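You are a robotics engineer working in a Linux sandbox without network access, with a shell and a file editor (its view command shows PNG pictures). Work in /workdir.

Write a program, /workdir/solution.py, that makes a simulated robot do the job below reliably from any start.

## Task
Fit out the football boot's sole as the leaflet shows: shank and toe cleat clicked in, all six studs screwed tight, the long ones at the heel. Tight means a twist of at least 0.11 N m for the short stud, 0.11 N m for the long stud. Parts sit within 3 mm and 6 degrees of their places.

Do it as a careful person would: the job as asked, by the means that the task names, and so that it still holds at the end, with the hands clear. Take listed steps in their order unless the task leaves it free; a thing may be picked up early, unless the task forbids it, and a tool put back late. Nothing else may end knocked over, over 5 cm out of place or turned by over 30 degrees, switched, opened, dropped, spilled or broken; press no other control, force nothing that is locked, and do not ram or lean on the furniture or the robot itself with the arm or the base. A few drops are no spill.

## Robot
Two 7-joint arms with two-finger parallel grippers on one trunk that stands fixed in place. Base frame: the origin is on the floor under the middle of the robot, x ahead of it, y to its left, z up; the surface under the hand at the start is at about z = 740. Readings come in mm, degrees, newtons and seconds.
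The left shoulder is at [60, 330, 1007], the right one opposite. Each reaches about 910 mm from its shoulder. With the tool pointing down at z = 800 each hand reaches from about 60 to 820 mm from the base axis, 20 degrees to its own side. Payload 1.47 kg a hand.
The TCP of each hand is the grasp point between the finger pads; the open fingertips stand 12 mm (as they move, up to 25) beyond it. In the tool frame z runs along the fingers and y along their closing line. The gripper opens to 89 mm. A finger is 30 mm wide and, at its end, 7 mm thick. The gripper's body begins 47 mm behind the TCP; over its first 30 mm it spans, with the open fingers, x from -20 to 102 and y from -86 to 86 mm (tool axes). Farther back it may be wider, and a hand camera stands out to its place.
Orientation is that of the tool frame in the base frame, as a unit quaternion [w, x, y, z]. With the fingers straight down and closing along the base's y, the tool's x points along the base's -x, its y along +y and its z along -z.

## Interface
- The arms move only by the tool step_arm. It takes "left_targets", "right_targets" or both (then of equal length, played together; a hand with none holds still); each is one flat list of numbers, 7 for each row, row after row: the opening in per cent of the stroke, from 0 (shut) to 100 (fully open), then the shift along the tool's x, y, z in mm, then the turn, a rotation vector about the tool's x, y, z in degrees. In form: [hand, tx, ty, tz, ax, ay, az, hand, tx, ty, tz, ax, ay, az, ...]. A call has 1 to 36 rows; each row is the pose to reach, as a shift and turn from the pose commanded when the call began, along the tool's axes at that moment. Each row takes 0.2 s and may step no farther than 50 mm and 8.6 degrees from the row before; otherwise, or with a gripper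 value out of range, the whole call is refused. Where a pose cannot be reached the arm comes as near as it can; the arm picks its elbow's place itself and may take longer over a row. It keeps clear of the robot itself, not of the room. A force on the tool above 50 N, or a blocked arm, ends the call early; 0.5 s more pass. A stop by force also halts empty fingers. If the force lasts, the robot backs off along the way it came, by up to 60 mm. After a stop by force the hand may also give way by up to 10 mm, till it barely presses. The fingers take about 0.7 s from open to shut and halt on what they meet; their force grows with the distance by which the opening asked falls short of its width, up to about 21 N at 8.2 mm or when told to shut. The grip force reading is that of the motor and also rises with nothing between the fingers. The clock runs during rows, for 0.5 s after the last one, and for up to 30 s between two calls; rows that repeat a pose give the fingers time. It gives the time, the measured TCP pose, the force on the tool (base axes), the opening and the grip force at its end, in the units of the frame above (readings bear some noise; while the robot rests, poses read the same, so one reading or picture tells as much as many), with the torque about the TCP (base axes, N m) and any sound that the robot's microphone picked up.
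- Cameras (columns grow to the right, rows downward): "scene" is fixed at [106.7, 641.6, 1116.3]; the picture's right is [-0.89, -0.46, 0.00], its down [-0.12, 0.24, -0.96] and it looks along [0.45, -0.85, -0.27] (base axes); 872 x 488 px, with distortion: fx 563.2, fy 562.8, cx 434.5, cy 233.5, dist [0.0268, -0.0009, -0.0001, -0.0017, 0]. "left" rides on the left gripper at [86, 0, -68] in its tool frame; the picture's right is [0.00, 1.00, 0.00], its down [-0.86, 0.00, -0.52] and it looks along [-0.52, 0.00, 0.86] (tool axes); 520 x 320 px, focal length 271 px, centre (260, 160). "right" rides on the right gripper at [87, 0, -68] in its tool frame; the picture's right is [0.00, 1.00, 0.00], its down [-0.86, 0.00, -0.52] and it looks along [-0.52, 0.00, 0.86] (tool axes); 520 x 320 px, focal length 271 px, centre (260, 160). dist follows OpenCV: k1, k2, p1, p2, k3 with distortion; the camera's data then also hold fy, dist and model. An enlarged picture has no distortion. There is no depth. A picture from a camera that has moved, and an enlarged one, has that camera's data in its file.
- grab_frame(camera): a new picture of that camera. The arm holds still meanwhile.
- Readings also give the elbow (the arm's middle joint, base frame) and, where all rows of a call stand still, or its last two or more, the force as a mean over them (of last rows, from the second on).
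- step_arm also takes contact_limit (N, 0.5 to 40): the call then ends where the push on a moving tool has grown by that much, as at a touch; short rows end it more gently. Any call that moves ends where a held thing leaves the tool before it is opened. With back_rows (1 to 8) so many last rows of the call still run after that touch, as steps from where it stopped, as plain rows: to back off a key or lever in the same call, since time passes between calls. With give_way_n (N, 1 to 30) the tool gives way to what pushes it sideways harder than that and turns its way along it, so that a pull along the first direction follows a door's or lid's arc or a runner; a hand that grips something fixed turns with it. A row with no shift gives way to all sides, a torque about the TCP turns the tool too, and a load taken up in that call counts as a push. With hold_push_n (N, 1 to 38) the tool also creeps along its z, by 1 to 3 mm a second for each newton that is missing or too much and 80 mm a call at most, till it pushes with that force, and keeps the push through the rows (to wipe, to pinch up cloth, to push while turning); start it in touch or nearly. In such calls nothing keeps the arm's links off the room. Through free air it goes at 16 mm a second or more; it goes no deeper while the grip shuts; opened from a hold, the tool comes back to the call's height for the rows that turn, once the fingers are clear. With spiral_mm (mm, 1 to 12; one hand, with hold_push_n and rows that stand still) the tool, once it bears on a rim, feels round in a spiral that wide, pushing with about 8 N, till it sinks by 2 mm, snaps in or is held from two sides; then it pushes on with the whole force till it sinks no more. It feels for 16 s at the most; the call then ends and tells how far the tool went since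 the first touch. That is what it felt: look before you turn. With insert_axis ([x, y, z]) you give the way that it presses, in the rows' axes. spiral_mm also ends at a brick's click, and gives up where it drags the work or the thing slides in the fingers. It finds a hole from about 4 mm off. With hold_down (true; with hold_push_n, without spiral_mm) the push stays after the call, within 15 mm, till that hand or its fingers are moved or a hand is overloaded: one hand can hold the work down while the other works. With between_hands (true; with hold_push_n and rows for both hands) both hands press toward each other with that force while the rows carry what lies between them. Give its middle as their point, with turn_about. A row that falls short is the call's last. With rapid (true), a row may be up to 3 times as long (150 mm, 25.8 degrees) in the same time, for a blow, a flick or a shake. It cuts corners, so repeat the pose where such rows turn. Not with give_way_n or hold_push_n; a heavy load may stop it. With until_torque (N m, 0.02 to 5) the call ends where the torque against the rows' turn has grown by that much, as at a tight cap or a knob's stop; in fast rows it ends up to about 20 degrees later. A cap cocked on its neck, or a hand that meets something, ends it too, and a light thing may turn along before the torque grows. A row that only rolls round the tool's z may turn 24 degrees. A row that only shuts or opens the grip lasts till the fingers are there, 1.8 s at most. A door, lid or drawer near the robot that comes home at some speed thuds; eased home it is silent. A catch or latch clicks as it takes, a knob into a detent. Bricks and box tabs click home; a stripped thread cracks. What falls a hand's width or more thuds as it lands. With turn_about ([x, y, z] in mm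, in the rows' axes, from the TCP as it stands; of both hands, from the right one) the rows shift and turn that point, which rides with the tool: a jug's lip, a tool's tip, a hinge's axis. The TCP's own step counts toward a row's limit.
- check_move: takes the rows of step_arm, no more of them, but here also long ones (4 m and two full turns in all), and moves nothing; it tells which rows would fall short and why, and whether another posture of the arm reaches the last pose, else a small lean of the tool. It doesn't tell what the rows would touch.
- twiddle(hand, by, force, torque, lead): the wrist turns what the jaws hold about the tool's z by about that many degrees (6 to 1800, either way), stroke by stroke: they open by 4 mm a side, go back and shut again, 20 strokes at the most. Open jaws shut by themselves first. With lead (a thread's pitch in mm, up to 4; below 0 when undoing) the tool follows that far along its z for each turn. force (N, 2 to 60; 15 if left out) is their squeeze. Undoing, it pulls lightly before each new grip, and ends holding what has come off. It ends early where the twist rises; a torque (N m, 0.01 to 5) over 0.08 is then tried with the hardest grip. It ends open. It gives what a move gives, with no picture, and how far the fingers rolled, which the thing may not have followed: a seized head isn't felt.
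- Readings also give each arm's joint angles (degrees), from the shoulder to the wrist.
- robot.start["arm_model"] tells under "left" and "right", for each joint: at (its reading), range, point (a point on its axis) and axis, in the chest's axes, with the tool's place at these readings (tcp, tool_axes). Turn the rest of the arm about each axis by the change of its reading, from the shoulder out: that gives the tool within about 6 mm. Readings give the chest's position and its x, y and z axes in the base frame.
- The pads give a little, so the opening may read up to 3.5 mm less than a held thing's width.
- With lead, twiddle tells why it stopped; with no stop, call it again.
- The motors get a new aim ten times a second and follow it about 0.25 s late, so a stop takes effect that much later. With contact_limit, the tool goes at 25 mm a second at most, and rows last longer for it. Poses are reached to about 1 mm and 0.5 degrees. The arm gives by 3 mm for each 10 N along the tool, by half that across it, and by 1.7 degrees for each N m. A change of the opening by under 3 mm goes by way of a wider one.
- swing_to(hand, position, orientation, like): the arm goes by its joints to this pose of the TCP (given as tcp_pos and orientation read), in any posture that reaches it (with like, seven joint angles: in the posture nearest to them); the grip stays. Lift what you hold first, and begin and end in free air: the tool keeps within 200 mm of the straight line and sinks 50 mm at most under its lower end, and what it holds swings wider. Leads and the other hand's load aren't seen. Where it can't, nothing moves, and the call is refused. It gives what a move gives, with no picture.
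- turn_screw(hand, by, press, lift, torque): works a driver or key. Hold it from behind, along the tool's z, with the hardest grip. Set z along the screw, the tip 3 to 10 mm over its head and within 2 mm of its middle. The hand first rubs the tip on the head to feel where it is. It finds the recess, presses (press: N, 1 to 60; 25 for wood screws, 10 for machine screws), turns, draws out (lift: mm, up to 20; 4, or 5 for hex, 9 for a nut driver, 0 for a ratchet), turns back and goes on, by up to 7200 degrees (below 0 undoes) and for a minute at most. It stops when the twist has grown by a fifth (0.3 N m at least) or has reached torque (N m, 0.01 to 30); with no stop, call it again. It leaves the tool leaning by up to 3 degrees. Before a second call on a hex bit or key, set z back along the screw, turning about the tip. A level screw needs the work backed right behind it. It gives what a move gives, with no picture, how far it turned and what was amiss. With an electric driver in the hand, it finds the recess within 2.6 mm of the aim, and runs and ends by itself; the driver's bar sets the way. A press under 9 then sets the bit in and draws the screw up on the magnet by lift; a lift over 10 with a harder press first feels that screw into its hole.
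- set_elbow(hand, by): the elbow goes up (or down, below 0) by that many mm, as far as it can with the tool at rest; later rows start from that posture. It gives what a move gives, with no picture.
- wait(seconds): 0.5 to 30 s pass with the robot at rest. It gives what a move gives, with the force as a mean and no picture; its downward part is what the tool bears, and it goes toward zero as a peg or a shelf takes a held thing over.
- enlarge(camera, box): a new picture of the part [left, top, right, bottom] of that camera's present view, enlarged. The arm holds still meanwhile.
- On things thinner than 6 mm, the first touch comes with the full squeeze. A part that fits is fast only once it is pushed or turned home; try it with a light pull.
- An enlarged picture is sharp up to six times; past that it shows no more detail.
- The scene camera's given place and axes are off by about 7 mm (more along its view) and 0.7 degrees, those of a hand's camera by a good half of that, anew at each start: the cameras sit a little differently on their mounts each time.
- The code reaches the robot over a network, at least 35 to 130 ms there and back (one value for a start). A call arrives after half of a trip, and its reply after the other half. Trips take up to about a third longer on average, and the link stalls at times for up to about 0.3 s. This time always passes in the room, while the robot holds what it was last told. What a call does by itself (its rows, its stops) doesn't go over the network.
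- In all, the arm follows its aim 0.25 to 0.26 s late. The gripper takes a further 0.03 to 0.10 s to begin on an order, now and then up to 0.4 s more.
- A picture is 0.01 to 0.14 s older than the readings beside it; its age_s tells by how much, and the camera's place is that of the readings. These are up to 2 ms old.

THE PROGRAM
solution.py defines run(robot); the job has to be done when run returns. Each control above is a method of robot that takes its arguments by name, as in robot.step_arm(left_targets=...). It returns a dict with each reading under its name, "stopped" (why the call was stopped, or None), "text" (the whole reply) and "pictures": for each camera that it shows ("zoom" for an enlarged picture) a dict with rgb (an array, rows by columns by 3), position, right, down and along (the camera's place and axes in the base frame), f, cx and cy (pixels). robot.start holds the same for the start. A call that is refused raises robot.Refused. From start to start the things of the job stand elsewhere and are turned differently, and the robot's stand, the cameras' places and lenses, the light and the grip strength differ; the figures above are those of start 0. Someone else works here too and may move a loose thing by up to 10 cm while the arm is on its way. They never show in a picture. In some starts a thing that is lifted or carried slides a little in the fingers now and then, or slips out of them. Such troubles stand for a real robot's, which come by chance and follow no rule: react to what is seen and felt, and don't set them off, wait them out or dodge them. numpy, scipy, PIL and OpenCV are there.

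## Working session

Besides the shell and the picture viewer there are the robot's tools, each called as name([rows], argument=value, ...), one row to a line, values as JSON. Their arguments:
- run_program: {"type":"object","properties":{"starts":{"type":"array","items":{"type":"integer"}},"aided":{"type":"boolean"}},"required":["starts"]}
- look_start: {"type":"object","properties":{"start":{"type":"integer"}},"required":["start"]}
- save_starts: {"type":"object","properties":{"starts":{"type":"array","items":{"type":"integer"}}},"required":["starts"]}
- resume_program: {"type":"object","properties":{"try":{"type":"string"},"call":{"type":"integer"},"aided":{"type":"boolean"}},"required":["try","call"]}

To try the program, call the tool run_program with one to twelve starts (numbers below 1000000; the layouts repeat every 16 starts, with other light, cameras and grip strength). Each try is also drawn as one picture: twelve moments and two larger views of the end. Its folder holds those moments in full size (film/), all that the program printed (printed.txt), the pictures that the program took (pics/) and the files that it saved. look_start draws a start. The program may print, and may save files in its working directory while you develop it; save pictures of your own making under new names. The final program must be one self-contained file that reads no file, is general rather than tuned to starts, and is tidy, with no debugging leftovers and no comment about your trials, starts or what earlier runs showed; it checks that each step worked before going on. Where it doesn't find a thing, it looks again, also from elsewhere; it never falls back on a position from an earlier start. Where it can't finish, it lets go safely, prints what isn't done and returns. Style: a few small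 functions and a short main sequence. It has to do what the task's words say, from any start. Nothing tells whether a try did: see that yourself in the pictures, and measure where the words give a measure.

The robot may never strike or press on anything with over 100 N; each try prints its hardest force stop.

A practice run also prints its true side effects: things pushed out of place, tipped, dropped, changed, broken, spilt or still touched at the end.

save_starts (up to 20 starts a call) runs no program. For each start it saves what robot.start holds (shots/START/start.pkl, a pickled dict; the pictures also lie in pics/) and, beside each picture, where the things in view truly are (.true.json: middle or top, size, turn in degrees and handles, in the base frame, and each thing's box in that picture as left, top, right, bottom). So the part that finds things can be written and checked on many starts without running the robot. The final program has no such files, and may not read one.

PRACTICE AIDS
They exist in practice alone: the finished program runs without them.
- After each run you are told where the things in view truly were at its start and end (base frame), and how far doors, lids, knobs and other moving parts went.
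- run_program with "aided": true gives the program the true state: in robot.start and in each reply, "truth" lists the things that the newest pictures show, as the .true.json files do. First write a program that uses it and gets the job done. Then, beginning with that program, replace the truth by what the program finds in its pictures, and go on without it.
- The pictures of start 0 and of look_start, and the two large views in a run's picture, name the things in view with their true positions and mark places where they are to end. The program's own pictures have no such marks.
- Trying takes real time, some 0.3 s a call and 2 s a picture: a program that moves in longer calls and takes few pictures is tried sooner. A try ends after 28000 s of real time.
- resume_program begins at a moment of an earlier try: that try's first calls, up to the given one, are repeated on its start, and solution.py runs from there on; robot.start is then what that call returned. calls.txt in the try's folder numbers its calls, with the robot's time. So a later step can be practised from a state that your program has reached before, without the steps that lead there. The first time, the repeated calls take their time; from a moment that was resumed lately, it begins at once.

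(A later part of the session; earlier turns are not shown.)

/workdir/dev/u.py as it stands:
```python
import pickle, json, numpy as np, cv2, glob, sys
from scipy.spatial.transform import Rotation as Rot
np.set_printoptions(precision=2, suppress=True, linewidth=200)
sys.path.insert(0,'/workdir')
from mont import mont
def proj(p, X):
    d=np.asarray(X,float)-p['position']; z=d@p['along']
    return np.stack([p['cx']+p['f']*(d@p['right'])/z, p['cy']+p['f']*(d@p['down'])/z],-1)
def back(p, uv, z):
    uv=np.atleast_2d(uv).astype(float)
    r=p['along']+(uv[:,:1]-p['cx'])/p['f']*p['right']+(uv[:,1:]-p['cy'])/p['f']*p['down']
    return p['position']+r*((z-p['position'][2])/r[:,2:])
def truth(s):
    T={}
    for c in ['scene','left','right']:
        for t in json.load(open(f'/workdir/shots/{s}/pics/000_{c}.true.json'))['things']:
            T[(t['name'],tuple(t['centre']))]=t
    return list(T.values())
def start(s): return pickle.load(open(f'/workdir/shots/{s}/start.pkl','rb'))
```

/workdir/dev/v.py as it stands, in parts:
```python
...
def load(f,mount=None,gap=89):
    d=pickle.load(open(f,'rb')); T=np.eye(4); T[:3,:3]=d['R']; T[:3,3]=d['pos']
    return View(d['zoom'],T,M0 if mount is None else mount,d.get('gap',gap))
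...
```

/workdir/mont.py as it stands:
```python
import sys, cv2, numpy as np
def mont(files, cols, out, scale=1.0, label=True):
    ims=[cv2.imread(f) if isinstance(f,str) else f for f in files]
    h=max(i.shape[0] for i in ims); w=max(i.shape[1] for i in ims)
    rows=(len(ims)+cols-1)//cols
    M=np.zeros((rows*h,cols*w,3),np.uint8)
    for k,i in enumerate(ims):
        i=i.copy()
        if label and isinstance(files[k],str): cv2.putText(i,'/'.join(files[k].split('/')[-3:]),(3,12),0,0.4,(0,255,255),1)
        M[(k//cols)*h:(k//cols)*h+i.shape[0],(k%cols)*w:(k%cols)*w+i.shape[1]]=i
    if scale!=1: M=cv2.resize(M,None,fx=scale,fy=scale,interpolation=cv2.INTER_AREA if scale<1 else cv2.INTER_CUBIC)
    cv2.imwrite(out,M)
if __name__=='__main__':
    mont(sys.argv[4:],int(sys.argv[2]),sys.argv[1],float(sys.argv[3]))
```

```bash
cd /workdir && cat dev/dev_suffix.py dev/t35.py dev/t23.py dev/v.py dev/sm.py; ls runs | tail -40
```

```text
# ======== dev only
import pickle, time, json, traceback, os
np.set_printoptions(precision=1, suppress=True, linewidth=200)
LOG = open('log.txt', 'w'); ST = dict(n=0, truth=[], clock=0, pic=None, t0=time.time(), views={})
def L(*a): print(f"[{ST['n']} {ST['clock']:.0f}s]", *a, file=LOG, flush=True)
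def pp(p): return f"{place(p)} y{heading(p[:3,0]):.0f} t{tilt_of(p[:3,2]):.0f}"
def tr(kind, point):
    T = [t for t in ST['truth'] if kind.name in t['name']]
    if not T: return ''
    t = min(T, key=lambda t: norm(np.array(t['centre']) - point))
    return f"| true {t['centre']} y{t['yaw']:.0f} t{t['tilt']:.0f}"
_call = Arm.call
def call(self, control, **k):
    ST['n'] += 1
    try: r = _call(self, control, **k)
    except Failed as e: L('REFUSED', str(e)[:300]); raise
    ST['clock'] = r.get('clock', ST['clock'])
    if r.get('pictures'): ST['truth'] = r.get('truth', [])
    extra = [l[:230] for l in r['text'].split('\n') if control not in ('enlarge', 'grab_frame', 'set_elbow') and not l.startswith(('left_', 'right_', 'clock', 'chest', 'left joints', 'right joints', 'stops so'))]
    if extra: L('   ', self.side, control, {a: b for a, b in k.items() if 'targets' not in a and a != 'insert_axis'}, r[self.side + '_tcp_pos'], 'F', r[self.side + '_force'], 'gap', r[self.side + '_finger_gap'], extra)
    return r
Arm.call = call
_cu = Arm.close_up
def keep(v, arm):
    v.n = ST['n']; ST['pic'] = v
    cv2.imwrite(f'v{v.n}.png', v.rgb[..., ::-1])
    pickle.dump(dict(f=v.focal, cx=v.centre[0], cy=v.centre[1], tool=v.tool, mount=v.mount, gap=arm.gap, side=arm.side, truth=ST['truth'], tint=arm.table_tint), open(f'v{v.n}.pkl', 'wb'))
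    return v
Arm.close_up = lambda self, points: keep(_cu(self, points), self)
_pic = Arm.picture
Arm.picture = lambda self: keep(_pic(self), self)
_bf = best_fit
def best_fit(*a):
    r = _bf(*a); ST.setdefault('fits', []).append(r); return r
def wrap(name, after):
    f = globals()[name]
    def g(*a, **k):
        ST['fits'] = []; t = time.process_time()
        try: r = f(*a, **k)
        except Failed as e:
            if not hasattr(e, 'told'): L(name, 'FAILED:', e)
            e.told = 1; raise
        try: after(r, time.process_time() - t, *a, **k)
        except Exception: traceback.print_exc(file=LOG)
        return r
    globals()[name] = g
def rec(tag, **k): pickle.dump(k, open(f"{tag}{ST['n']}.pkl", 'wb'))
def a_cal(r, t, arms, rough): L('boot', pp(r), [(place(inverse(CAMERA_MOUNT) @ a.mount), rotvec(inverse(CAMERA_MOUNT) @ a.mount)) for a in arms]); rec('boot', boot=r)
def a_id(r, t, bench, arm, kinds, point, span):
    L('  identify', [k.name for k in kinds] if not r else '', point, f'-> {r.kind.name} {r.score:.2f} {pp(r.pose)} {tr(r.kind, place(r.pose))}' if r else f"-> none best {max([f[0] for f in ST['fits']] or [0]):.2f} {tr(kinds[0], point)}", f'{t:.0f}s')
    rec('id', kinds=[k.name for k in kinds], point=point, span=span, found=r and (r.kind.name, r.pose, r.score))
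def a_plan(m, t, bench, arms, kind, goal):
    tl = m.target @ inverse(m.held); h = place(m.held)
    L(f'  plan {kind.name} at {pp(m.part.pose)} {m.arm.side} cost {m.cost:.1f} tilt {tilt_of(-m.grasp[:3,2]):.0f}->{tilt_of(-tl[:3,2]):.0f} roll {m.arm.wrist_roll(m.grasp):.0f}->{m.arm.wrist_roll(tl):.0f} side {-h[0]:.0f} depth {fingertip(m.width)-h[2]:.1f} w {m.width:.1f}/{m.opening:.0f} to {pp(m.target)} {t:.0f}s')
def a_hand(r, t, move):
    arm, kind, held = move.arm, move.part.kind, move.held
    s, seen = ST['fits'][-1]; d = inverse(arm.tool) @ seen
    L(f"  in hand {kind.name} score {s:.2f} slide {place(d) - place(held)} pitch {rotvec(d @ inverse(held))[1]:.1f} gap {arm.gap} used {not np.allclose(r, held)} expected {pp(arm.tool @ held)} {tr(kind, place(seen))}")
    rec('hand', kind=kind.name, held=held, seen=d); ST['tool'] = move.target @ inverse(r)
def a_sole(r, t, arm, kind, *places):
    s, seen = ST['fits'][-1]; pose = places[len(ST['fits']) - 1]
    L(f"  on sole {kind.name} {bool(r)} score {s:.2f} off {place(seen) - place(pose)} yaw {rotvec(seen @ inverse(pose))[2]:.1f} {tr(kind, place(seen))}"); rec('sole', kind=kind.name, pose=pose, seen=seen)
def a_survey(r, t, bench, arms):
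    L('survey missing', [k.name for k in bench.missing()], 'leaflet', bool(bench.leaflet)); cv2.imwrite('bare.png', bench.bare.astype(np.uint8) * 255)
wrap('calibrate', a_cal); wrap('identify', a_id); wrap('plan', a_plan); wrap('pose_in_hand', a_hand); wrap('on_the_sole', a_sole); wrap('survey', a_survey)
wrap('lower', lambda r, t, arm, tool, force: L(f'  lowered, off {place(arm.tool) - place(tool)}'))
for _n in ('put_in', 'put_down', 'tighten', 'approach'): wrap(_n, lambda *a: None)
wrap('pick_up', lambda r, t, bench, move: L(f'  picked gap {move.arm.gap} of {move.width:.1f}'))
wrap('hunt', lambda r, t, *a: L('  hunt', r))
wrap('do_step', lambda r, t, bench, arms, kind, spot, yaw: L('DONE', kind.name, f"real {time.time() - ST['t0']:.0f}"))

_travel = Arm.travel
def travel(self, goal, opening):
    try: _travel(self, goal, opening)
    finally: print(ST['n'], self.side, place(self.tool), 'tilt %.0f' % tilt_of(-self.tool[:3, 2]), np.round(self.reply[self.side + '_joint angles']), np.round(self.reply[self.side + '_elbow']), file=JL, flush=True)
JL = open('joints.txt', 'w'); Arm.travel = travel
from t23 import *
st=start(0); r,arms,b=setup(0); A={a.side:a for a in arms}
def fk(side,q):
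    m=st['arm_model'][side]; T=np.eye(4)
    for at,p,ax,v in zip(m['at'],m['point'],m['axis'],q): T=T@shift(p)@turn(np.array(ax)*(v-at))@shift(-np.array(p))
    t=shift(m['tcp']); t[:3,:3]=np.array(m['tool_axes']).T
    return shift([0,0,1007])@T@t
def posture(self,tool):
    x,y,z=tool[:3,:3].T
    wrist=place(tool)-247*z-self.shoulder
    out=wrist-(wrist@z)*z
    wrist-=76*out/norm(out)
    d=norm(wrist)
    droop=np.degrees(np.arccos(min((d**2+351**2-298**2)/(2*351*d),1)))+13
    fore=turn(Z*heading(wrist))@turn(Y*(tilt_of(wrist)-90+droop))
    return d,*Rotation.from_matrix(fore[:3,:3].T@np.c_[z,-y,x]).as_euler('XYX',degrees=True)
out=[]
for f in glob.glob('/workdir/runs/016_start*/joints.txt'):
    for l in open(f):
        side=l.split()[1]; p,q=[np.array([float(x) for x in re.findall(r'-?\d+\.?\d*',s)]) for s in re.findall(r'\[.*?\]',l)[:2]]
        T=fk(side,q); a=A[side]; d,j5,j6,j7=posture(a,T)
        out.append([norm(place(T)-p),tilt_of(-T[:3,2]),q[1],q[2],q[4],j5*a.sign,q[5],j6,q[6],j7*a.sign,a.wrist_roll(T)*a.sign])
out=np.array(out); np.set_printoptions(precision=0,suppress=True,linewidth=200)
print(np.percentile(out[:,0],[50,99])); print('j6 err',np.percentile(out[:,6]-out[:,7],[0,1,10,50,90,99,100])); 
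for s in(1,-1): print(s,'j5',np.percentile(wrapped(out[:,4]-s*out[:,5]),[0,1,10,50,90,99,100]),'j7',np.percentile(wrapped(out[:,8]-s*out[:,9]),[0,1,10,50,90,99,100]))
print('old j7',np.percentile(wrapped(out[:,8]-out[:,10]),[0,1,10,50,90,99,100]))
print(out[(out[:,1]>25)|(out[:,6]<25)][:,1:]); print('j3',np.percentile(out[:,3],[0,1,10,50,90,99,100]))
from v import *
class R:
    def __init__(s): s.start=start(0)
def setup(s):
    BO={0:(593,-121),1:(443,29),2:(593,-71),3:(493,-21),4:(493,-121),5:(543,29),6:(443,29),7:(643,-21),8:(443,29),9:(543,-71),10:(443,29),11:(593,-21),12:(493,29),13:(493,-71),14:(543,-121),15:(443,-71)}
    r=R(); arms=[Arm(r,'left'),Arm(r,'right')]; arms[0].other,arms[1].other=arms[1],arms[0]
    b=Bench(shift([*BO[s],740.]))
    return r,arms,b
if __name__=='__main__':
  ims=[]
  for s in map(int,sys.argv[1:]):
    r,arms,b=setup(s); d,M,B,T=dataset(s)
    b.missing=lambda:[]
    for a,m in zip(arms,M):
        for k in range(4):
            a.picture=lambda: load(f'{d}/s_{a.side}{k}.pkl',m); scan(b,a)
    t0=time.time(); b.find_leaflet()
    L=[t for t in T if t['name']=='leaflet'][0]
    print('layout',s,'leaflet out-of true front corners',[round(outside(b.leaflet[0],apply(shift([*L['centre'][:2],741])@turn(Z*(L['yaw']+90)),[-96,y,0]))) for y in(-210,210)] if b.leaflet else None,'%.1fs'%(time.time()-t0))
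    HEAD={(3,-31):58,(3,-2):88,(4,102):-170,(4,43):133,(5,-81):-171,(12,-62):3,(13,175):-95,(13,-20):-85,(15,-7):84}
    for t in T:
        k=[k for k in KINDS if k.name in t['name']]
        if not k: continue
        k=k[0]; tilt=min(k.tilts,key=lambda x:abs(x-t['tilt'])); yaw=t['yaw']+90*(k is CLEAT)
        if tilt: yaw=HEAD[s,int(t['yaw'])]+90
        p=k.resting(np.array([*t['centre'][:2],750. if t['foot_top_z'][0]>745 else 740.]),yaw,tilt)
        if tilt: p=shift(-p[:3,2]*[1,1,0]*(0.3 if k is SHORT_STUD else 2.3))@p
        b.loose.append(Part(k,p))
    im=np.stack([b.bare*120]*3,-1).astype(np.uint8)
    for k,xyz,yaw in STEPS:
        goal=b.boot@shift([xyz[0],xyz[1],(STUD_SET if k.screws else xyz[2])+k.grip_height])@turn(Z*yaw)
        part=[p for p in b.loose if p.kind is k][0]
        for n in range(4):
            t0=time.time(); m=direct_move(b,arms,part,goal); how='direct'
            if not m: m=relay_move(b,arms,part,goal); how='relay'
            if not m: print('  NO PLAN',k.name,place(part.pose)-place(b.boot),part.tilt); break
            tl=m.target@inverse(m.held); h=place(m.held)
            if how=='relay' or m.cost>5 or time.time()-t0>3: print(f'  {k.name:13s} t{part.tilt:3.0f} at {(place(part.pose)-place(b.boot))[:2].round()} {how} {m.arm.side:5s} cost {m.cost:.1f} tilt {tilt_of(-m.grasp[:3,2]):.0f}->{tilt_of(-tl[:3,2]):.0f} roll {m.arm.wrist_roll(m.grasp):.0f}->{m.arm.wrist_roll(tl):.0f} side {-h[0]:.0f} depth {fingertip(m.width)-h[2]:.1f} w {m.width:.1f}/{m.opening:.0f} to {place(m.target).round()} t{tilt_of(m.target[:3,2]):.0f} {time.time()-t0:.1f}s')
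            b.loose.remove(part)
            if how=='direct': break
            c=((place(m.target)-b.cells[0,0])/CELL).astype(int); cv2.circle(im,(c[1],c[0]),3,(0,0,255),-1)
            part=Part(k,k.resting(np.array([*place(m.target)[:2],740]),heading(m.target[:3,0]),min(k.tilts,key=lambda x:abs(x-tilt_of(m.target[:3,2]))))); b.loose.append(part)
        if part in b.loose: b.loose.remove(part)
        b.fitted.append(Part(k,b.boot@shift([xyz[0],xyz[1],xyz[2]+k.grip_height])@turn(Z*yaw)))
    ims.append(im)
  mont(ims,2,f'../m{1+(sys.argv[1]!="3")}.png',2)
from u import *
import glob as _g, time
for _f in sorted(_g.glob('/workdir/dev/src/*.py')): exec(compile(open(_f).read(),_f,'exec'))
M0=CAMERA_MOUNT
def load(f,mount=None,gap=89):
    d=pickle.load(open(f,'rb')); T=np.eye(4); T[:3,:3]=d['R']; T[:3,3]=d['pos']
    return View(d['zoom'],T,M0 if mount is None else mount,d.get('gap',gap))
def draw(view,solid,pose,im=None,col=(0,255,0),k=1):
    if im is None: im=cv2.resize(view.rgb[...,::-1],None,fx=k,fy=k,interpolation=cv2.INTER_CUBIC)
    P,T,L=visible_edges(solid,pose,view)
    a=(view.pixels(apply(pose,P-T*L[:,None]/4))+.5)*k-.5; b=(view.pixels(apply(pose,P+T*L[:,None]/4))+.5)*k-.5
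    for p,q in zip(a,b): cv2.line(im,tuple((p*16).astype(int)),tuple((q*16).astype(int)),col,1,cv2.LINE_AA,4)
    return im
def dataset(s):
    d=f'/workdir/runs/009_start{s}'; M,B=pickle.load(open(d+'/cal.pkl','rb')); T=pickle.load(open(d+'/truth.pkl','rb'))
    return d,M,B@shift(-Z*136),T['things']
import os,re as _re
def rview(d,n):
    m=pickle.load(open(f'{d}/v{n}.pkl','rb')); m['rgb']=cv2.imread(f'{d}/v{n}.png')[...,::-1].copy()
    v=View(m,m['tool'],m['mount'],m['gap']); v.meta=m; return v
def recs(d,tag):
    for f in sorted(glob.glob(f'{d}/{tag}[0-9]*.pkl'),key=lambda f:int(_re.findall(r'(\d+)\.pkl',f)[0])):
        yield int(_re.findall(r'(\d+)\.pkl',f)[0]),pickle.load(open(f,'rb'))
KN={k.name:k for k in KINDS}
def rboot(d): return next(recs(d,'boot'))[1]['boot']
import sys,re,glob,numpy as np
# compact summary of runs: python3 sm.py 013 [starts]
for d in sorted(glob.glob(f'/workdir/runs/{sys.argv[1]}_start*'),key=lambda d:int(d.split('start')[-1])):
    s=d.split('start')[-1]
    if sys.argv[2:] and s not in sys.argv[2:]: continue
    L=open(d+'/log.txt').read().split('\n'); out=[]; done=0
    for l in L:
        n=l[1:].split(' ')[0]
        if 'DONE' in l: done+=1
        elif 'FAILED' in l and 'do_step' not in l: out.append(f"{n} {l.split('] ',1)[1][:130]}")
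        elif 'in hand' in l and ('used True' in l or float(re.search(r'score (\S+)',l)[1])<0.38): out.append(f"{n} "+re.sub(r'\s+',' ',l.split('in hand')[1]).replace('.0,',',')[:170])
        elif 'on sole' in l and ('False' in l): out.append(f"{n} {l.split('] ',1)[1][:130].strip()}")
        elif 'reach' in l or 'REFUSED' in l: out.append(f"{n} {l[-150:]}")
        elif 'survey missing' in l and '[] leaflet True' not in l: out.append(l[:120])
        elif 'spiral' in l:
            m=re.search(r'first touch: (\[.*?\])',l); w=np.array(eval(m[1])) if m else np.zeros(3)
            if np.abs(w).max()>2.2 or 'sank' not in l: out.append(f"{n} spiral {w} {l[l.find('hand):')+6:][:70]}")
        elif "stopped" in l and 'step_arm' in l and 'changed by as much' not in l: out.append(f"{n} {l[l.find('stopped'):][:150]}")
        elif 'heard' in l and 'snap' not in l: out.append(f"{n} {l[l.find('heard'):][:40]}")
    print(f'== {s}: done {done}/11, {L[-2:][0][:14]}'); 
    for o in out[:14]: print('   ',o)
    if len(out)>14: print('    ...',len(out))
009_start4
009_start5
009_start7
010_start0
010_start1
010_start2
010_start8
011_start1
011_start10
011_start2
011_start6
011_start8
011_start9
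012_start9
013_start0
013_start1
013_start10
013_start11
013_start12
013_start2
013_start3
013_start4
013_start5
013_start6
013_start7
013_start9
014_start2
015_start7
016_start11
016_start13
016_start14
016_start15
016_start17
016_start18
016_start28
016_start3
016_start4
016_start5
016_start7
016_start8
```

```bash
cd /workdir && python3 dev/sm.py 016; cat dev/u.py; cat dev/lg.sh; ls runs/016_start3 | grep -v '^v\|^id' | head -30
```

```text
== 3: done 6/11, [473 1474s] do
    215 spiral [-0.2  0.8 -0.6] 407s]     left step_arm {'hold_push_n': 10, 'spiral_mm': 4} [495.6, 86
    244 spiral [ 0.6 -3.1 -1. ]  it sank and bears again, or is held from two sides; the commanded pos
    272 approach FAILED: the short stud is not where it was expected
    277 on sole short stud False score 0.33 off [6.3 2.6 0. ] yaw 13.8 | true [468.0, -45.0, 885.0] y-76 t0
    334 approach FAILED: the short stud is not where it was expected
    341 on sole short stud False score 0.32 off [6.4 2.7 0. ] yaw 17.9 | true [468.0, -45.0, 885.0] y-76 t0
    347 approach FAILED: the short stud is not where it was expected
    352 on sole short stud False score 0.28 off [5.5 0.9 0. ] yaw 5.0 | true [468.0, -45.0, 885.0] y-76 t0
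    358 approach FAILED: the short stud is not where it was expected
    363 on sole short stud False score 0.34 off [5.2 0.9 0. ] yaw 3.4 | true [468.0, -45.0, 885.0] y-76 t0
    369 approach FAILED: the short stud is not where it was expected
    374 on sole short stud False score 0.32 off [6.1 2.3 0. ] yaw 15.1 | true [468.0, -45.0, 885.0] y-76 t0
    380 approach FAILED: the short stud is not where it was expected
    385 on sole short stud False score 0.31 off [6.5 3.1 0. ] yaw 15.2 | true [468.0, -45.0, 885.0] y-76 t0
    ... 30
== 4: done 11/11, [559 1902s] DO
== 5: done 11/11, [536 1801s] DO
    142 spiral [-1.1  0.5 -5.7]  it sank and bears again, or is held from two sides; the commanded pos
    200 approach FAILED: the short stud is not where it was expected
    205 on sole short stud False score 0.41 off [ 4.6 -4.8  0. ] yaw 2.0 | true [455.0, 4.0, 750.0] y133 t0
    407 spiral [-1.1  2.5 -0.8] 1204s]     left step_arm {'hold_push_n': 10, 'spiral_mm': 4} [551.8, 6
    458 spiral [-0.2  0.1 -2.2] 1422s]     right step_arm {'hold_push_n': 10, 'spiral_mm': 4} [524.4, 
== 7: done 11/11, [541 1791s] DO
    121 put_in FAILED: the toe cleat did not go in
    145 spiral [-2.5  1.2 -2.7]  it sank and bears again, or is held from two sides; the commanded pos
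== 8: done 5/11, [681 2137s] do
    199 pick_up FAILED: the short stud did not come up
    204 on sole short stud False score 0.41 off [ 4.7 -5.2  0. ] yaw 0.1 | true [537.0, 43.0, 750.0] y-12 t0
    225  short stud score 0.32 slide [-1.1 0. 1.3] pitch -19.6 gap 16.9 used False expected [419. 5.4 910.9] y30 t0 | true [419, 6, 911.0] y90 t180
    231 spiral [ 0.8 -3.  -0.3] 438s]     right step_arm {'hold_push_n': 10, 'spiral_mm': 4} [419.5, 2
    234 on sole short stud False score 0.54 off [ 0.2 -2.   0. ] yaw 32.8 | true [419.0, 3.0, 890.0] y92 t178
    291 spiral [-1.6 -3.  -1.1] 792s]     left step_arm {'hold_push_n': 10, 'spiral_mm': 4} [417.4, 2.
    296 on sole short stud False score 0.50 off [-1.7 -1.6  0. ] yaw 26.9 | true [417.0, 3.0, 890.0] y86 t177
    300 on sole short stud False score 0.47 off [-3.  -0.1  0. ] yaw 26.6 | true [417.0, 3.0, 890.0] y86 t177
    327 spiral [-2.2  0.8  0.5] 878s]     left step_arm {'hold_push_n': 10, 'spiral_mm': 4} [417.6, 7.
    330 on sole short stud False score 0.57 off [-2.2 -0.9  0. ] yaw 52.4 | true [417.0, 4.0, 890.0] y112 t180
    334 on sole short stud False score 0.49 off [-3.6  0.6  0. ] yaw 52.2 | true [417.0, 4.0, 890.0] y112 t180
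    362 spiral [ 4.9  2.6 -0.2] 970s]     left step_arm {'hold_push_n': 10, 'spiral_mm': 4} [428.3, 3.
    365 on sole short stud False score 0.19 off [ 4.  -0.3  0. ] yaw 38.2 | true [418.0, 11.0, 891.0] y148 t147
    369 on sole short stud False score 0.25 off [ 3.3 -2.8  0. ] yaw -0.4 | true [418.0, 11.0, 891.0] y148 t147
    ... 34
== 11: done 3/11, [248 429s] do_
    139 plan FAILED: the fingers cannot get at the forefoot rail
    143 on sole forefoot rail False score 0.19 off [-2.6  0.3  0. ] yaw -0.9 | true [618.0, -21.0, 877.0] y-90 t0
    146 plan FAILED: the fingers cannot get at the forefoot rail
    150 on sole forefoot rail False score 0.18 off [-3.2  0.2  0. ] yaw -0.9 | true [618.0, -21.0, 877.0] y-90 t0
    153 plan FAILED: the fingers cannot get at the forefoot rail
    157 on sole forefoot rail False score 0.18 off [-2.8  0.   0. ] yaw -1.1 | true [618.0, -21.0, 877.0] y-90 t0
    160 plan FAILED: the fingers cannot get at the forefoot rail
    164 on sole forefoot rail False score 0.19 off [-2.9 -0.3  0. ] yaw -1.4 | true [618.0, -21.0, 877.0] y-90 t0
    167 plan FAILED: the fingers cannot get at the forefoot rail
    171 on sole forefoot rail False score 0.18 off [-3.2 -0.3  0. ] yaw -1.2 | true [618.0, -21.0, 877.0] y-90 t0
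    174 plan FAILED: the fingers cannot get at the forefoot rail
    178 on sole forefoot rail False score 0.18 off [-2.9  0.8  0. ] yaw -0.8 | true [618.0, -21.0, 877.0] y-90 t0
    181 plan FAILED: the fingers cannot get at the forefoot rail
    185 on sole forefoot rail False score 0.18 off [-2.6  0.   0. ] yaw -1.3 | true [618.0, -21.0, 877.0] y-90 t0
    ... 32
== 13: done 11/11, [559 1893s] DO
    116 spiral [-2.6  1.3 -2.7]  it sank and bears again, or is held from two sides; the commanded pos
    219 spiral [-1.6  0.3 -0.5] 449s]     left step_arm {'hold_push_n': 10, 'spiral_mm': 4} [494.0, 36
    342 spiral [-0.6 -0.6 -2.2] 915s]     right step_arm {'hold_push_n': 10, 'spiral_mm': 4} [477.3, -
    412 stopped in row 4 (right hand): the force on the tool passed its limit at 50 N (the readings are from after the stop); the commanded pose is now the me
    414 heard: pop', "stopped in row 12 (right h
    415 spiral [-0.8 -3.7 -0.8] 1231s]     right step_arm {'hold_push_n': 10, 'spiral_mm': 4} [507.7, 
    502 stopped in row 4 (right hand): the held thing left the tool; the commanded pose is now the measured one']
    502 put_down FAILED: the right arm was stopped: stopped in row 4 (right hand): the held thing left the tool; the commanded pose is now
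    506 on sole long stud False score 0.38 off [ 5.6 -5.1  0. ] yaw 15.3 | true [474.0, 36.0, 887.0] y47 t0
== 14: done 11/11, [526 1657s] DO
    184 pick_up FAILED: the heel bridge did not come up
    189 on sole heel bridge False score 0.19 off [2.2 0.9 0. ] yaw -0.3 | true [506.0, 139.0, 744.0] y-129 t0
    405 spiral [-0.4 -0.4 -2.4] 1100s]     right step_arm {'hold_push_n': 10, 'spiral_mm': 4} [567.6, 
== 15: done 11/11, [594 1986s] DO
    80 pick_up FAILED: the shank did not come up
    85 on sole shank False score 0.41 off [3.4 3.1 0. ] yaw -0.1 | true [560.0, 397.0, 746.0] y110 t0
    361 approach FAILED: the short stud is not where it was expected
    366 on sole short stud False score 0.37 off [4.3 4.5 0. ] yaw 50.9 | true [468.0, -95.0, 885.0] y167 t0
    407 pick_up FAILED: the short stud did not come up
    414 on sole short stud False score 0.37 off [4.1 4.2 0. ] yaw 52.4 | true [468.0, -95.0, 885.0] y167 t0
    457  short stud score 0.34 slide [-2. 0. 1.] pitch -5.7 gap 20.2 used False expected [469.3 -48.4 909.1] y-30 t0 | true [469, -48, 910.0] y27 t4
    463 spiral [-1.5 -2.8 -0.4] 1393s]     right step_arm {'hold_push_n': 10, 'spiral_mm': 4} [473.4, 
== 17: done 11/11, [510 1666s] DO
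    77 pick_up FAILED: the shank did not come up
    82 on sole shank False score 0.45 off [ 3.4 -3.2  0. ] yaw -0.4 | true [616.0, 159.0, 746.0] y31 t0
    157 spiral [ 0.6  0.1 -0.1] 284s]     right step_arm {'hold_push_n': 10, 'spiral_mm': 4} [467.3, 3
    237 spiral [ 0.1  0.3 -1.2] 438s]     right step_arm {'hold_push_n': 10, 'spiral_mm': 4} [419.5, 5
    483 spiral [ 0.   0.  -1.4] 1505s]     right step_arm {'hold_push_n': 10, 'spiral_mm': 4} [465.5, 
== 18: done 11/11, [476 1565s] DO
== 28: done 11/11, [537 1814s] DO
    93 put_in FAILED: the shank did not go in
    214 spiral [-1.1  0.6 -0.6] 399s]     left step_arm {'hold_push_n': 10, 'spiral_mm': 4} [494.3, 13
    435 spiral [-0.5 -0.4 -1.8] 1338s]     right step_arm {'hold_push_n': 10, 'spiral_mm': 4} [474.0, 
import pickle, json, numpy as np, cv2, glob, sys
from scipy.spatial.transform import Rotation as Rot
np.set_printoptions(precision=2, suppress=True, linewidth=200)
sys.path.insert(0,'/workdir')
from mont import mont
def proj(p, X):
    d=np.asarray(X,float)-p['position']; z=d@p['along']
    return np.stack([p['cx']+p['f']*(d@p['right'])/z, p['cy']+p['f']*(d@p['down'])/z],-1)
def back(p, uv, z):
    uv=np.atleast_2d(uv).astype(float)
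    r=p['along']+(uv[:,:1]-p['cx'])/p['f']*p['right']+(uv[:,1:]-p['cy'])/p['f']*p['down']
    return p['position']+r*((z-p['position'][2])/r[:,2:])
def truth(s):
    T={}
    for c in ['scene','left','right']:
        for t in json.load(open(f'/workdir/shots/{s}/pics/000_{c}.true.json'))['things']:
            T[(t['name'],tuple(t['centre']))]=t
    return list(T.values())
def start(s): return pickle.load(open(f'/workdir/shots/{s}/start.pkl','rb'))
#!/bin/bash
# lg.sh run start from to
awk -v a=$3 -v b=$4 '{n=substr($1,2)+0; if(n>=a&&n<=b) print}' /workdir/runs/$1_start$2/log.txt | sed -e "s/the force on the tool changed by as much as was asked.*got/CONTACT/; s/stopped in row//; s/the commanded pose is now the measured one//; s/'hand': '[a-z]*', //; s/, 'lead': 0.8, 'torque': 0.15//; s/step_arm//; s/\.0,/,/g; s/\.0\]/]/g; s/  */ /g; s/the twist at the wrist rose to the torque asked for/TORQUE/; s/it sank and bears again, or is held from two sides/SANK/; s/the [a-z]* tool went since the first touch://; s/'hold_push_n': 10, 'spiral_mm': 4/spiral/" | cut -c1-${5:-230}
bare.png
boot28.pkl
calls.txt
film
film.png
hand106.pkl
hand131.pkl
hand183.pkl
hand209.pkl
hand238.pkl
hand82.pkl
joints.txt
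log.txt
pics
printed.txt
sole115.pkl
sole139.pkl
sole191.pkl
sole220.pkl
sole247.pkl
sole277.pkl
sole341.pkl
sole352.pkl
sole363.pkl
sole374.pkl
sole385.pkl
sole396.pkl
sole407.pkl
sole418.pkl
sole429.pkl
```

```bash
cd /workdir && dev/lg.sh 016 3 28 76 200; echo; dev/lg.sh 016 3 250 360 220
```

```text
[28 49s] boot [492.9 -21. 740.4] y-0 t0 [(array([ 1. , -5.9, 0.2]), array([-0.1, -0.2, -0.3])), (array([-0.2, -0.3, -1.5]), array([-0.2, -0.3, 0.1]))]
[33 58s] identify [581.5 296.1 748.4] -> forefoot rail 0.79 [567. 269.2 744.9] y68 t0 | true [566, 270, 744] y68 t0 2s
[34 58s] identify [517.2 179.5 748.4] -> forefoot rail 0.81 [487.6 171.8 744.9] y4 t0 | true [487, 172, 744] y-175 t0 2s
[35 58s] identify [577.7 158. 748.4] -> shank 0.76 [580.1 178.2 748.9] y77 t0 | true [580, 179, 746] y77 t0 4s
[36 58s] identify [ 646.3 -216.5 748.4] -> long stud 0.69 [ 644.8 -206.5 749.9] y46 t0 | true [646, -206, 752] y-135 t0 2s
[37 58s] identify [603.3 53.3 748.4] -> toe cleat 0.80 [602.5 68.3 749.4] y90 t0 | true [603, 69, 747] y180 t0 1s
[38 58s] identify [391.5 228.8 748.4] -> heel bridge 0.74 [380.6 201.3 744.9] y76 t0 | true [380, 201, 744] y-104 t0 1s
[39 58s] identify [ 462.4 -139.1 748.4] -> short stud 0.56 [ 463.1 -130.6 748.8] y177 t90 | true [464, -130, 748] y-2 t90 3s
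[40 58s] identify [ 569.8 -157.7 748.4] -> short stud 0.64 [ 565. -155.4 749.9] y67 t0 | true [566, -155, 750] y7 t0 2s
[41 58s] identify ['short stud', 'long stud'] [514.9 -76.3 881.4] -> none best 0.35 | true [464, -130, 748] y-2 t90 6s
[48 89s] identify [ 405.2 -131.8 748.4] -> short stud 0.54 [ 407.1 -133.5 748.8] y148 t90 | true [407, -133, 748] y-31 t90 2s
[49 89s] identify [ 455.6 -244.1 748.4] -> long stud 0.70 [ 441.1 -226.2 759.9] y38 t0 | true [441, -225, 762] y-22 t0 7s
[50 89s] identify ['short stud'] [ 456.6 -112.2 748.4] -> none best 0.32 | true [464, -130, 748] y-2 t90 2s
[51 89s] identify [ 414.8 -268.1 748.4] -> short stud 0.62 [ 409.4 -269.4 749.9] y41 t0 | true [410, -269, 750] y161 t0 1s
[62 121s] survey missing [] leaflet True
[62 121s] plan shank at [580.1 178.2 748.9] y77 t0 left cost 1.5 tilt 0->0 roll 93->-57 side -0 depth 3.0 w 15.5/30 to [495. 42. 881.9] y-90 t0 0s
[68 132s] identify [580.1 178.2 748.9] -> shank 0.70 [580. 178.4 748.9] y77 t0 | true [580, 179, 746] y77 t0 1s
[68 132s] plan shank at [580. 178.4 748.9] y77 t0 left cost 1.0 tilt 0->0 roll 93->-57 side -0 depth 3.0 w 15.5/30 to [495. 42. 881.9] y-90 t0 0s

[253 504s] right twiddle {'by': 540} [468.9, -44.8, 909] F [-0.9, 0.3, 0.5] gap 26.4 ['fingers rolled: 540.0', 'strokes: 5']
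[258 545s] right twiddle {'by': 540} [468.9, -44.9, 911] F [0.9, -0.1, -0.2] gap 26.4 ['fingers rolled: 540.0', 'strokes: 5']
[263 586s] right twiddle {'by': 540} [467.8, -45.2, 908.9] F [0.3, -1.1, -0.3] gap 26.4 ['fingers rolled: 540.0', 'strokes: 5']
[268 614s] right twiddle {'by': 540} [468.9, -45, 911] F [-0.4, 0.2, 0.4] gap 26.4 ['fingers rolled: 281.0', 'strokes: 4', 'stopped: TORQUE']
[269 616s] DONE short stud real 840
[269 616s] plan short stud at [ 409.4 -269.4 749.9] y41 t0 right cost 4.6 tilt 0->0 roll -30->28 side -11 depth 3.0 w 16.8/24 to [517.4 -45.1 889.5] y120 t0 1s
[272 621s] identify ['short stud'] [ 409.4 -269.4 749.9] -> none best 0.09 | true [406, -205, 749] y175 t89 2s
[272 621s] approach FAILED: the short stud is not where it was expected
[277 631s] on sole short stud False score 0.33 off [6.3 2.6 0. ] yaw 13.8 | true [468, -45, 885] y-76 t0
[280 634s] identify [ 410.4 -210.8 748.4] -> short stud 0.52 [ 405.4 -204.6 748.8] y175 t90 | true [406, -205, 748] y175 t90 2s
[280 634s] hunt True
[280 634s] plan short stud at [ 407.1 -133.5 748.8] y148 t90 right cost 1.3 tilt 0->0 roll -61->11 side 0 depth 3.0 w 18.9/33 to [332.9 -21. 748.8] y-120 t90 47s
[283 667s] identify [ 407.1 -133.5 748.8] -> short stud 0.53 [ 407. -133.2 748.8] y149 t90 | true [407, -133, 748] y-31 t90 2s
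[283 667s] plan short stud at [ 407. -133.2 748.8] y149 t90 right cost 0.8 tilt 0->0 roll -61->11 side -0 depth 3.0 w 18.9/33 to [332.9 -21. 748.8] y-120 t90 63s
[292 710s] picked gap 19.7 of 18.9
[302 726s] right {'contact_limit': 3} [332, -16.9, 771.5] F [-0.2, 0.9, 0.5] gap 19.7 [" 16 (right hand): CONTACT"]
[302 726s] lowered, off [-1.9 2.6 0.1]
[305 729s] identify [332.9 -21. 748.8] -> short stud 0.50 [332. -18.7 748.8] y-119 t90 | true [332, -18, 748] y61 t90 2s
[305 729s] plan short stud at [ 405.4 -204.6 748.8] y175 t90 right cost 2.0 tilt 0->0 roll -26->-5 side -4 depth 3.0 w 18.9/33 to [ 332.9 -141. 748.8] y-150 t90 116s
[309 764s] identify [ 405.4 -204.6 748.8] -> short stud 0.53 [ 405.9 -205.3 748.8] y175 t90 | true [406, -205, 748] y175 t90 2s
[309 764s] plan short stud at [ 405.9 -205.3 748.8] y175 t90 right cost 2.2 tilt 0->0 roll -26->2 side -8 depth 3.0 w 18.9/33 to [312.9 79. 748.8] y-120 t90 108s
[318 806s] picked gap 19.7 of 18.9
[326 820s] right {'contact_limit': 3} [309.4, 73.4, 771.7] F [-1.2, 0.2, 1.1] gap 19.7 [" 16 (right hand): CONTACT"]
[326 820s] lowered, off [-0.2 0.4 0. ]
[329 823s] identify [312.9 79. 748.8] -> short stud 0.48 [313.3 79.2 748.8] y-120 t90 | true [313, 79, 748] y-120 t90 2s
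[329 823s] plan short stud at [ 463.1 -130.6 748.8] y177 t90 right cost 9.1 tilt 30->30 roll -104->-10 side -11 depth 4.5 w 20.8/35 to [ 332.9 -201. 748.8] y-90 t90 133s
[334 862s] identify ['short stud'] [ 463.1 -130.6 748.8] -> none best 0.34 | true [464, -130, 748] y-2 t90 3s
[334 862s] approach FAILED: the short stud is not where it was expected
[341 875s] on sole short stud False score 0.32 off [6.4 2.7 0. ] yaw 17.9 | true [468, -45, 885] y-76 t0
[344 877s] identify [ 466.8 -135.5 748.4] -> short stud 0.58 [ 463.7 -129.6 748.8] y178 t90 | true [464, -130, 748] y-2 t90 1s
[344 877s] hunt True
[344 877s] plan short stud at [ 463.7 -129.6 748.8] y178 t90 right cost 8.3 tilt 30->30 roll -103->-10 side -11 depth 3.0 w 20.8/28 to [ 332.9 -201. 748.8] y-90 t90 132s
[347 913s] identify ['short stud'] [ 463.7 -129.6 748.8] -> none best 0.38 | true [464, -130, 748] y-2 t90 3s
[347 913s] approach FAILED: the short stud is not where it was expected
[352 925s] on sole short stud False score 0.28 off [5.5 0.9 0. ] yaw 5.0 | true [468, -45, 885] y-76 t0
[355 928s] identify [ 464.2 -134.3 748.4] -> short stud 0.59 [ 464. -130. 748.8] y178 t90 | true [464, -130, 748] y-2 t90 2s
[355 928s] hunt True
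[355 928s] plan short stud at [ 464. -130. 748.8] y178 t90 right cost 8.6 tilt 30->30 roll -103->-10 side -11 depth 3.0 w 20.8/28 to [ 332.9 -201. 748.8] y-90 t90 120s
[358 964s] identify ['short stud'] [ 464. -130. 748.8] -> none best 0.38 | true [464, -130, 748] y-2 t90 3s
[358 964s] approach FAILED: the short stud is not where it was expected
```

```bash
cd /workdir && dev/lg.sh 016 11 28 143 200 | grep -v CONTACT; cat runs/016_start11/printed.txt | head -5; python3 - <<'P'
import pickle,glob
d=pickle.load(open(sorted(glob.glob('/workdir/runs/016_start11/v3*.pkl'))[0],'rb'))
for t in d['truth']: print(t)
P
```

```text
[28 50s] boot [593. -20.8 740.7] y0 t0 [(array([ 0.5, -3.2, 3.9]), array([-0.2, 0.4, -0. ])), (array([-0.4, -1.9, -2.2]), array([-0.4, 0.5, -0.4]))]
[33 58s] identify [494.1 172.3 748.7] -> forefoot rail 0.81 [471.1 195.2 745.2] y141 t0 | true [472, 196, 744] y-39 t0 1s
[34 58s] identify [744.8 8.6 748.7] -> forefoot rail 0.81 [715.8 8.1 745.2] y-2 t0 | true [716, 9, 744] y178 t0 2s
[35 58s] identify [551.9 235.6 748.7] -> heel bridge 0.49 [548.6 264.2 745.2] y96 t0 | true [549, 265, 744] y-85 t0 1s
[36 58s] identify [664.6 175. 748.7] -> shank 0.80 [660.5 192.9 749.2] y109 t0 | true [661, 194, 746] y109 t0 3s
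[37 58s] identify [701.2 119.4 748.7] -> toe cleat 0.76 [694.9 130. 749.7] y125 t0 | true [696, 131, 747] y-146 t0 1s
[38 58s] identify [ 704.9 -261.5 748.7] -> long stud 0.67 [ 706. -272.6 750.2] y55 t0 | true [706, -270, 752] y55 t0 2s
[39 58s] identify [ 700.9 -122.5 748.7] -> short stud 0.63 [ 702.6 -124.1 750.2] y-7 t0 | true [703, -123, 750] y53 t0 2s
[40 58s] identify [ 655.7 -129.7 748.7] -> short stud 0.62 [ 656.1 -129.3 750.2] y28 t0 | true [657, -128, 750] y-92 t0 2s
[47 80s] identify [ 555. -241.9 748.7] -> long stud 0.70 [ 541.5 -224.3 760.2] y38 t0 | true [541, -225, 762] y-22 t0 6s
[48 80s] identify [448.1 -67.8 748.7] -> short stud 0.66 [449. -60. 750.2] y20 t0 | true [449, -60, 750] y-39 t0 1s
[49 80s] identify ['short stud'] [ 571.4 -156.1 748.7] -> none best 0.16 | true [657, -128, 750] y-92 t0 2s
[50 80s] identify ['short stud'] [ 528.3 -147. 748.7] -> none best 0.23 | true [449, -60, 750] y-39 t0 2s
[56 102s] identify ['short stud'] [ 557.4 -153.2 748.7] -> none best 0.18 | true [657, -128, 750] y-92 t0 2s
[59 107s] identify ['short stud'] [ 596.9 -304.3 748.7] -> none best 0.19 | true [541, -271, 760] y-73 t0 2s
[60 107s] identify [ 525.7 -273.3 748.7] -> short stud 0.64 [ 539. -272.5 760.2] y46 t0 | true [541, -271, 760] y-73 t0 3s
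[64 118s] survey missing [] leaflet True
[64 118s] plan shank at [660.5 192.9 749.2] y109 t0 left cost 1.4 tilt 0->0 roll -58->-62 side 0 depth 3.0 w 15.5/30 to [594.8 42.2 882.2] y90 t0 0s
[70 131s] identify [660.5 192.9 749.2] -> shank 0.82 [661.2 194. 749.2] y109 t0 | true [661, 194, 746] y109 t0 1s
[70 131s] plan shank at [661.2 194. 749.2] y109 t0 left cost 0.9 tilt 0->0 roll -58->-62 side 0 depth 3.0 w 15.5/30 to [594.8 42.2 882.2] y90 t0 0s
[79 144s] picked gap 16.0 of 15.5
[83 148s] in hand shank score 0.62 slide [-0.9 0. 1.2] pitch -0.8 gap 16.0 used False expected [595.3 43. 902.6] y90 t0 | true [595, 43, 899] y90 t0
[88 156s] lowered, off [0.2 0.2 0.4]
[91 160s] on sole shank True score 0.80 off [0.2 0.5 0. ] yaw 0.3 | true [595, 42, 879] y90 t0
[91 160s] DONE shank real 291
[91 160s] plan toe cleat at [694.9 130. 749.7] y125 t0 left cost 3.2 tilt 10->10 roll -38->38 side -0 depth 3.0 w 11.7/26 to [591.2 -77.1 882.7] y-180 t0 0s
[94 164s] identify [694.9 130. 749.7] -> toe cleat 0.77 [695.4 131.4 749.7] y124 t0 | true [696, 131, 747] y-146 t0 1s
[94 164s] plan toe cleat at [695.4 131.4 749.7] y124 t0 left cost 2.7 tilt 10->10 roll -39->38 side -0 depth 3.0 w 11.7/26 to [591.2 -77.1 882.7] y-180 t0 0s
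[103 177s] picked gap 11.9 of 11.7
[107 182s] in hand toe cleat score 0.69 slide [-0.7 0. 3.3] pitch -1.1 gap 11.9 used False expected [592.1 -77.8 903.8] y-180 t0 | true [593, -78, 898] y-90 t0
[112 190s] lowered, off [-0.7 0.4 3.5]
[115 193s] on sole toe cleat True score 0.73 off [-0.9 0. 0. ] yaw 0.3 | true [591, -77, 880] y-90 t0
[115 193s] DONE toe cleat real 336
[115 193s] plan forefoot rail at [471.1 195.2 745.2] y141 t0 left cost 4.3 tilt 0->0 roll -21->-58 side 0 depth 2.0 w 20.8/35 to [617.5 -20.8 878.2] y90 t0 0s
[118 198s] identify [471.1 195.2 745.2] -> forefoot rail 0.83 [471.8 196.5 745.2] y141 t0 | true [472, 196, 744] y-39 t0 1s
[118 198s] plan forefoot rail at [471.8 196.5 745.2] y141 t0 left cost 3.8 tilt 0->0 roll -21->-58 side -0 depth 2.0 w 20.8/35 to [617.5 -20.8 878.2] y90 t0 0s
[127 211s] picked gap 20.9 of 20.8
[131 216s] in hand forefoot rail score 0.68 slide [-0.2 0. 1.5] pitch -0.2 gap 20.9 used False expected [615.6 -21.8 900.8] y90 t0 | true [616, -22, 899] y-90 t0
[136 224s] lowered, off [ 0.1 -0.3 1. ]
[139 227s] on sole forefoot rail True score 0.76 off [ 0.3 -0.6 0. ] yaw 0.5 | true [618, -21, 877] y-90 t0
[139 227s] DONE forefoot rail real 377
[139 227s] plan FAILED: the fingers cannot get at the forefoot rail
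[143 236s] on sole forefoot rail False score 0.19 off [-2.6 0.3 0. ] yaw -0.9 | true [618, -21, 877] y-90 t0
Trying again: the fingers cannot get at the forefoot rail.
Trying again: the fingers cannot get at the forefoot rail.
Trying again: the fingers cannot get at the forefoot rail.
Trying again: the fingers cannot get at the forefoot rail.
Trying again: the fingers cannot get at the forefoot rail.
{'name': 'forefoot rail', 'centre': [472.0, 196.0, 744.0], 'size': [69.0, 21.0, 8.0], 'yaw': -39.0, 'tilt': 0, 'foot_top_z': [740.0, 748.0]}
{'name': 'forefoot rail', 'centre': [716.0, 9.0, 744.0], 'size': [69.0, 21.0, 8.0], 'yaw': 178.0, 'tilt': 0, 'foot_top_z': [740.0, 748.0]}
{'name': 'heel bridge', 'centre': [549.0, 265.0, 744.0], 'size': [62.0, 21.0, 8.0], 'yaw': -85.0, 'tilt': 0, 'foot_top_z': [740.0, 748.0]}
{'name': 'arch shank', 'centre': [661.0, 194.0, 746.0], 'size': [44.0, 16.0, 12.0], 'yaw': 109.0, 'tilt': 0, 'foot_top_z': [740.0, 752.0]}
{'name': 'toe cleat', 'centre': [696.0, 131.0, 747.0], 'size': [12.0, 28.0, 14.0], 'yaw': -146.0, 'tilt': 0, 'foot_top_z': [740.0, 754.0]}
{'name': 'short stud', 'centre': [449.0, -60.0, 750.0], 'size': [20.0, 17.0, 20.0], 'yaw': -39.0, 'tilt': 0, 'foot_top_z': [740.0, 759.0]}
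{'name': 'short stud', 'centre': [541.0, -271.0, 760.0], 'size': [20.0, 17.0, 20.0], 'yaw': -73.0, 'tilt': 0, 'foot_top_z': [750.0, 770.0]}
{'name': 'short stud', 'centre': [657.0, -128.0, 750.0], 'size': [20.0, 17.0, 20.0], 'yaw': -92.0, 'tilt': 0, 'foot_top_z': [740.0, 759.0]}
{'name': 'short stud', 'centre': [703.0, -123.0, 750.0], 'size': [20.0, 17.0, 20.0], 'yaw': 53.0, 'tilt': 0, 'foot_top_z': [740.0, 759.0]}
{'name': 'long stud', 'centre': [541.0, -225.0, 762.0], 'size': [20.0, 17.0, 24.0], 'yaw': -22.0, 'tilt': 0, 'foot_top_z': [750.0, 774.0]}
{'name': 'long stud', 'centre': [706.0, -270.0, 752.0], 'size': [20.0, 17.0, 24.0], 'yaw': 55.0, 'tilt': 0, 'foot_top_z': [740.0, 763.0]}
{'name': 'leaflet', 'centre': [883.0, 37.0, 873.0], 'size': [420.0, 193.0, 265.0], 'yaw': -91.0, 'tilt': 0, 'foot_top_z': [740.0, 1005.0]}
```

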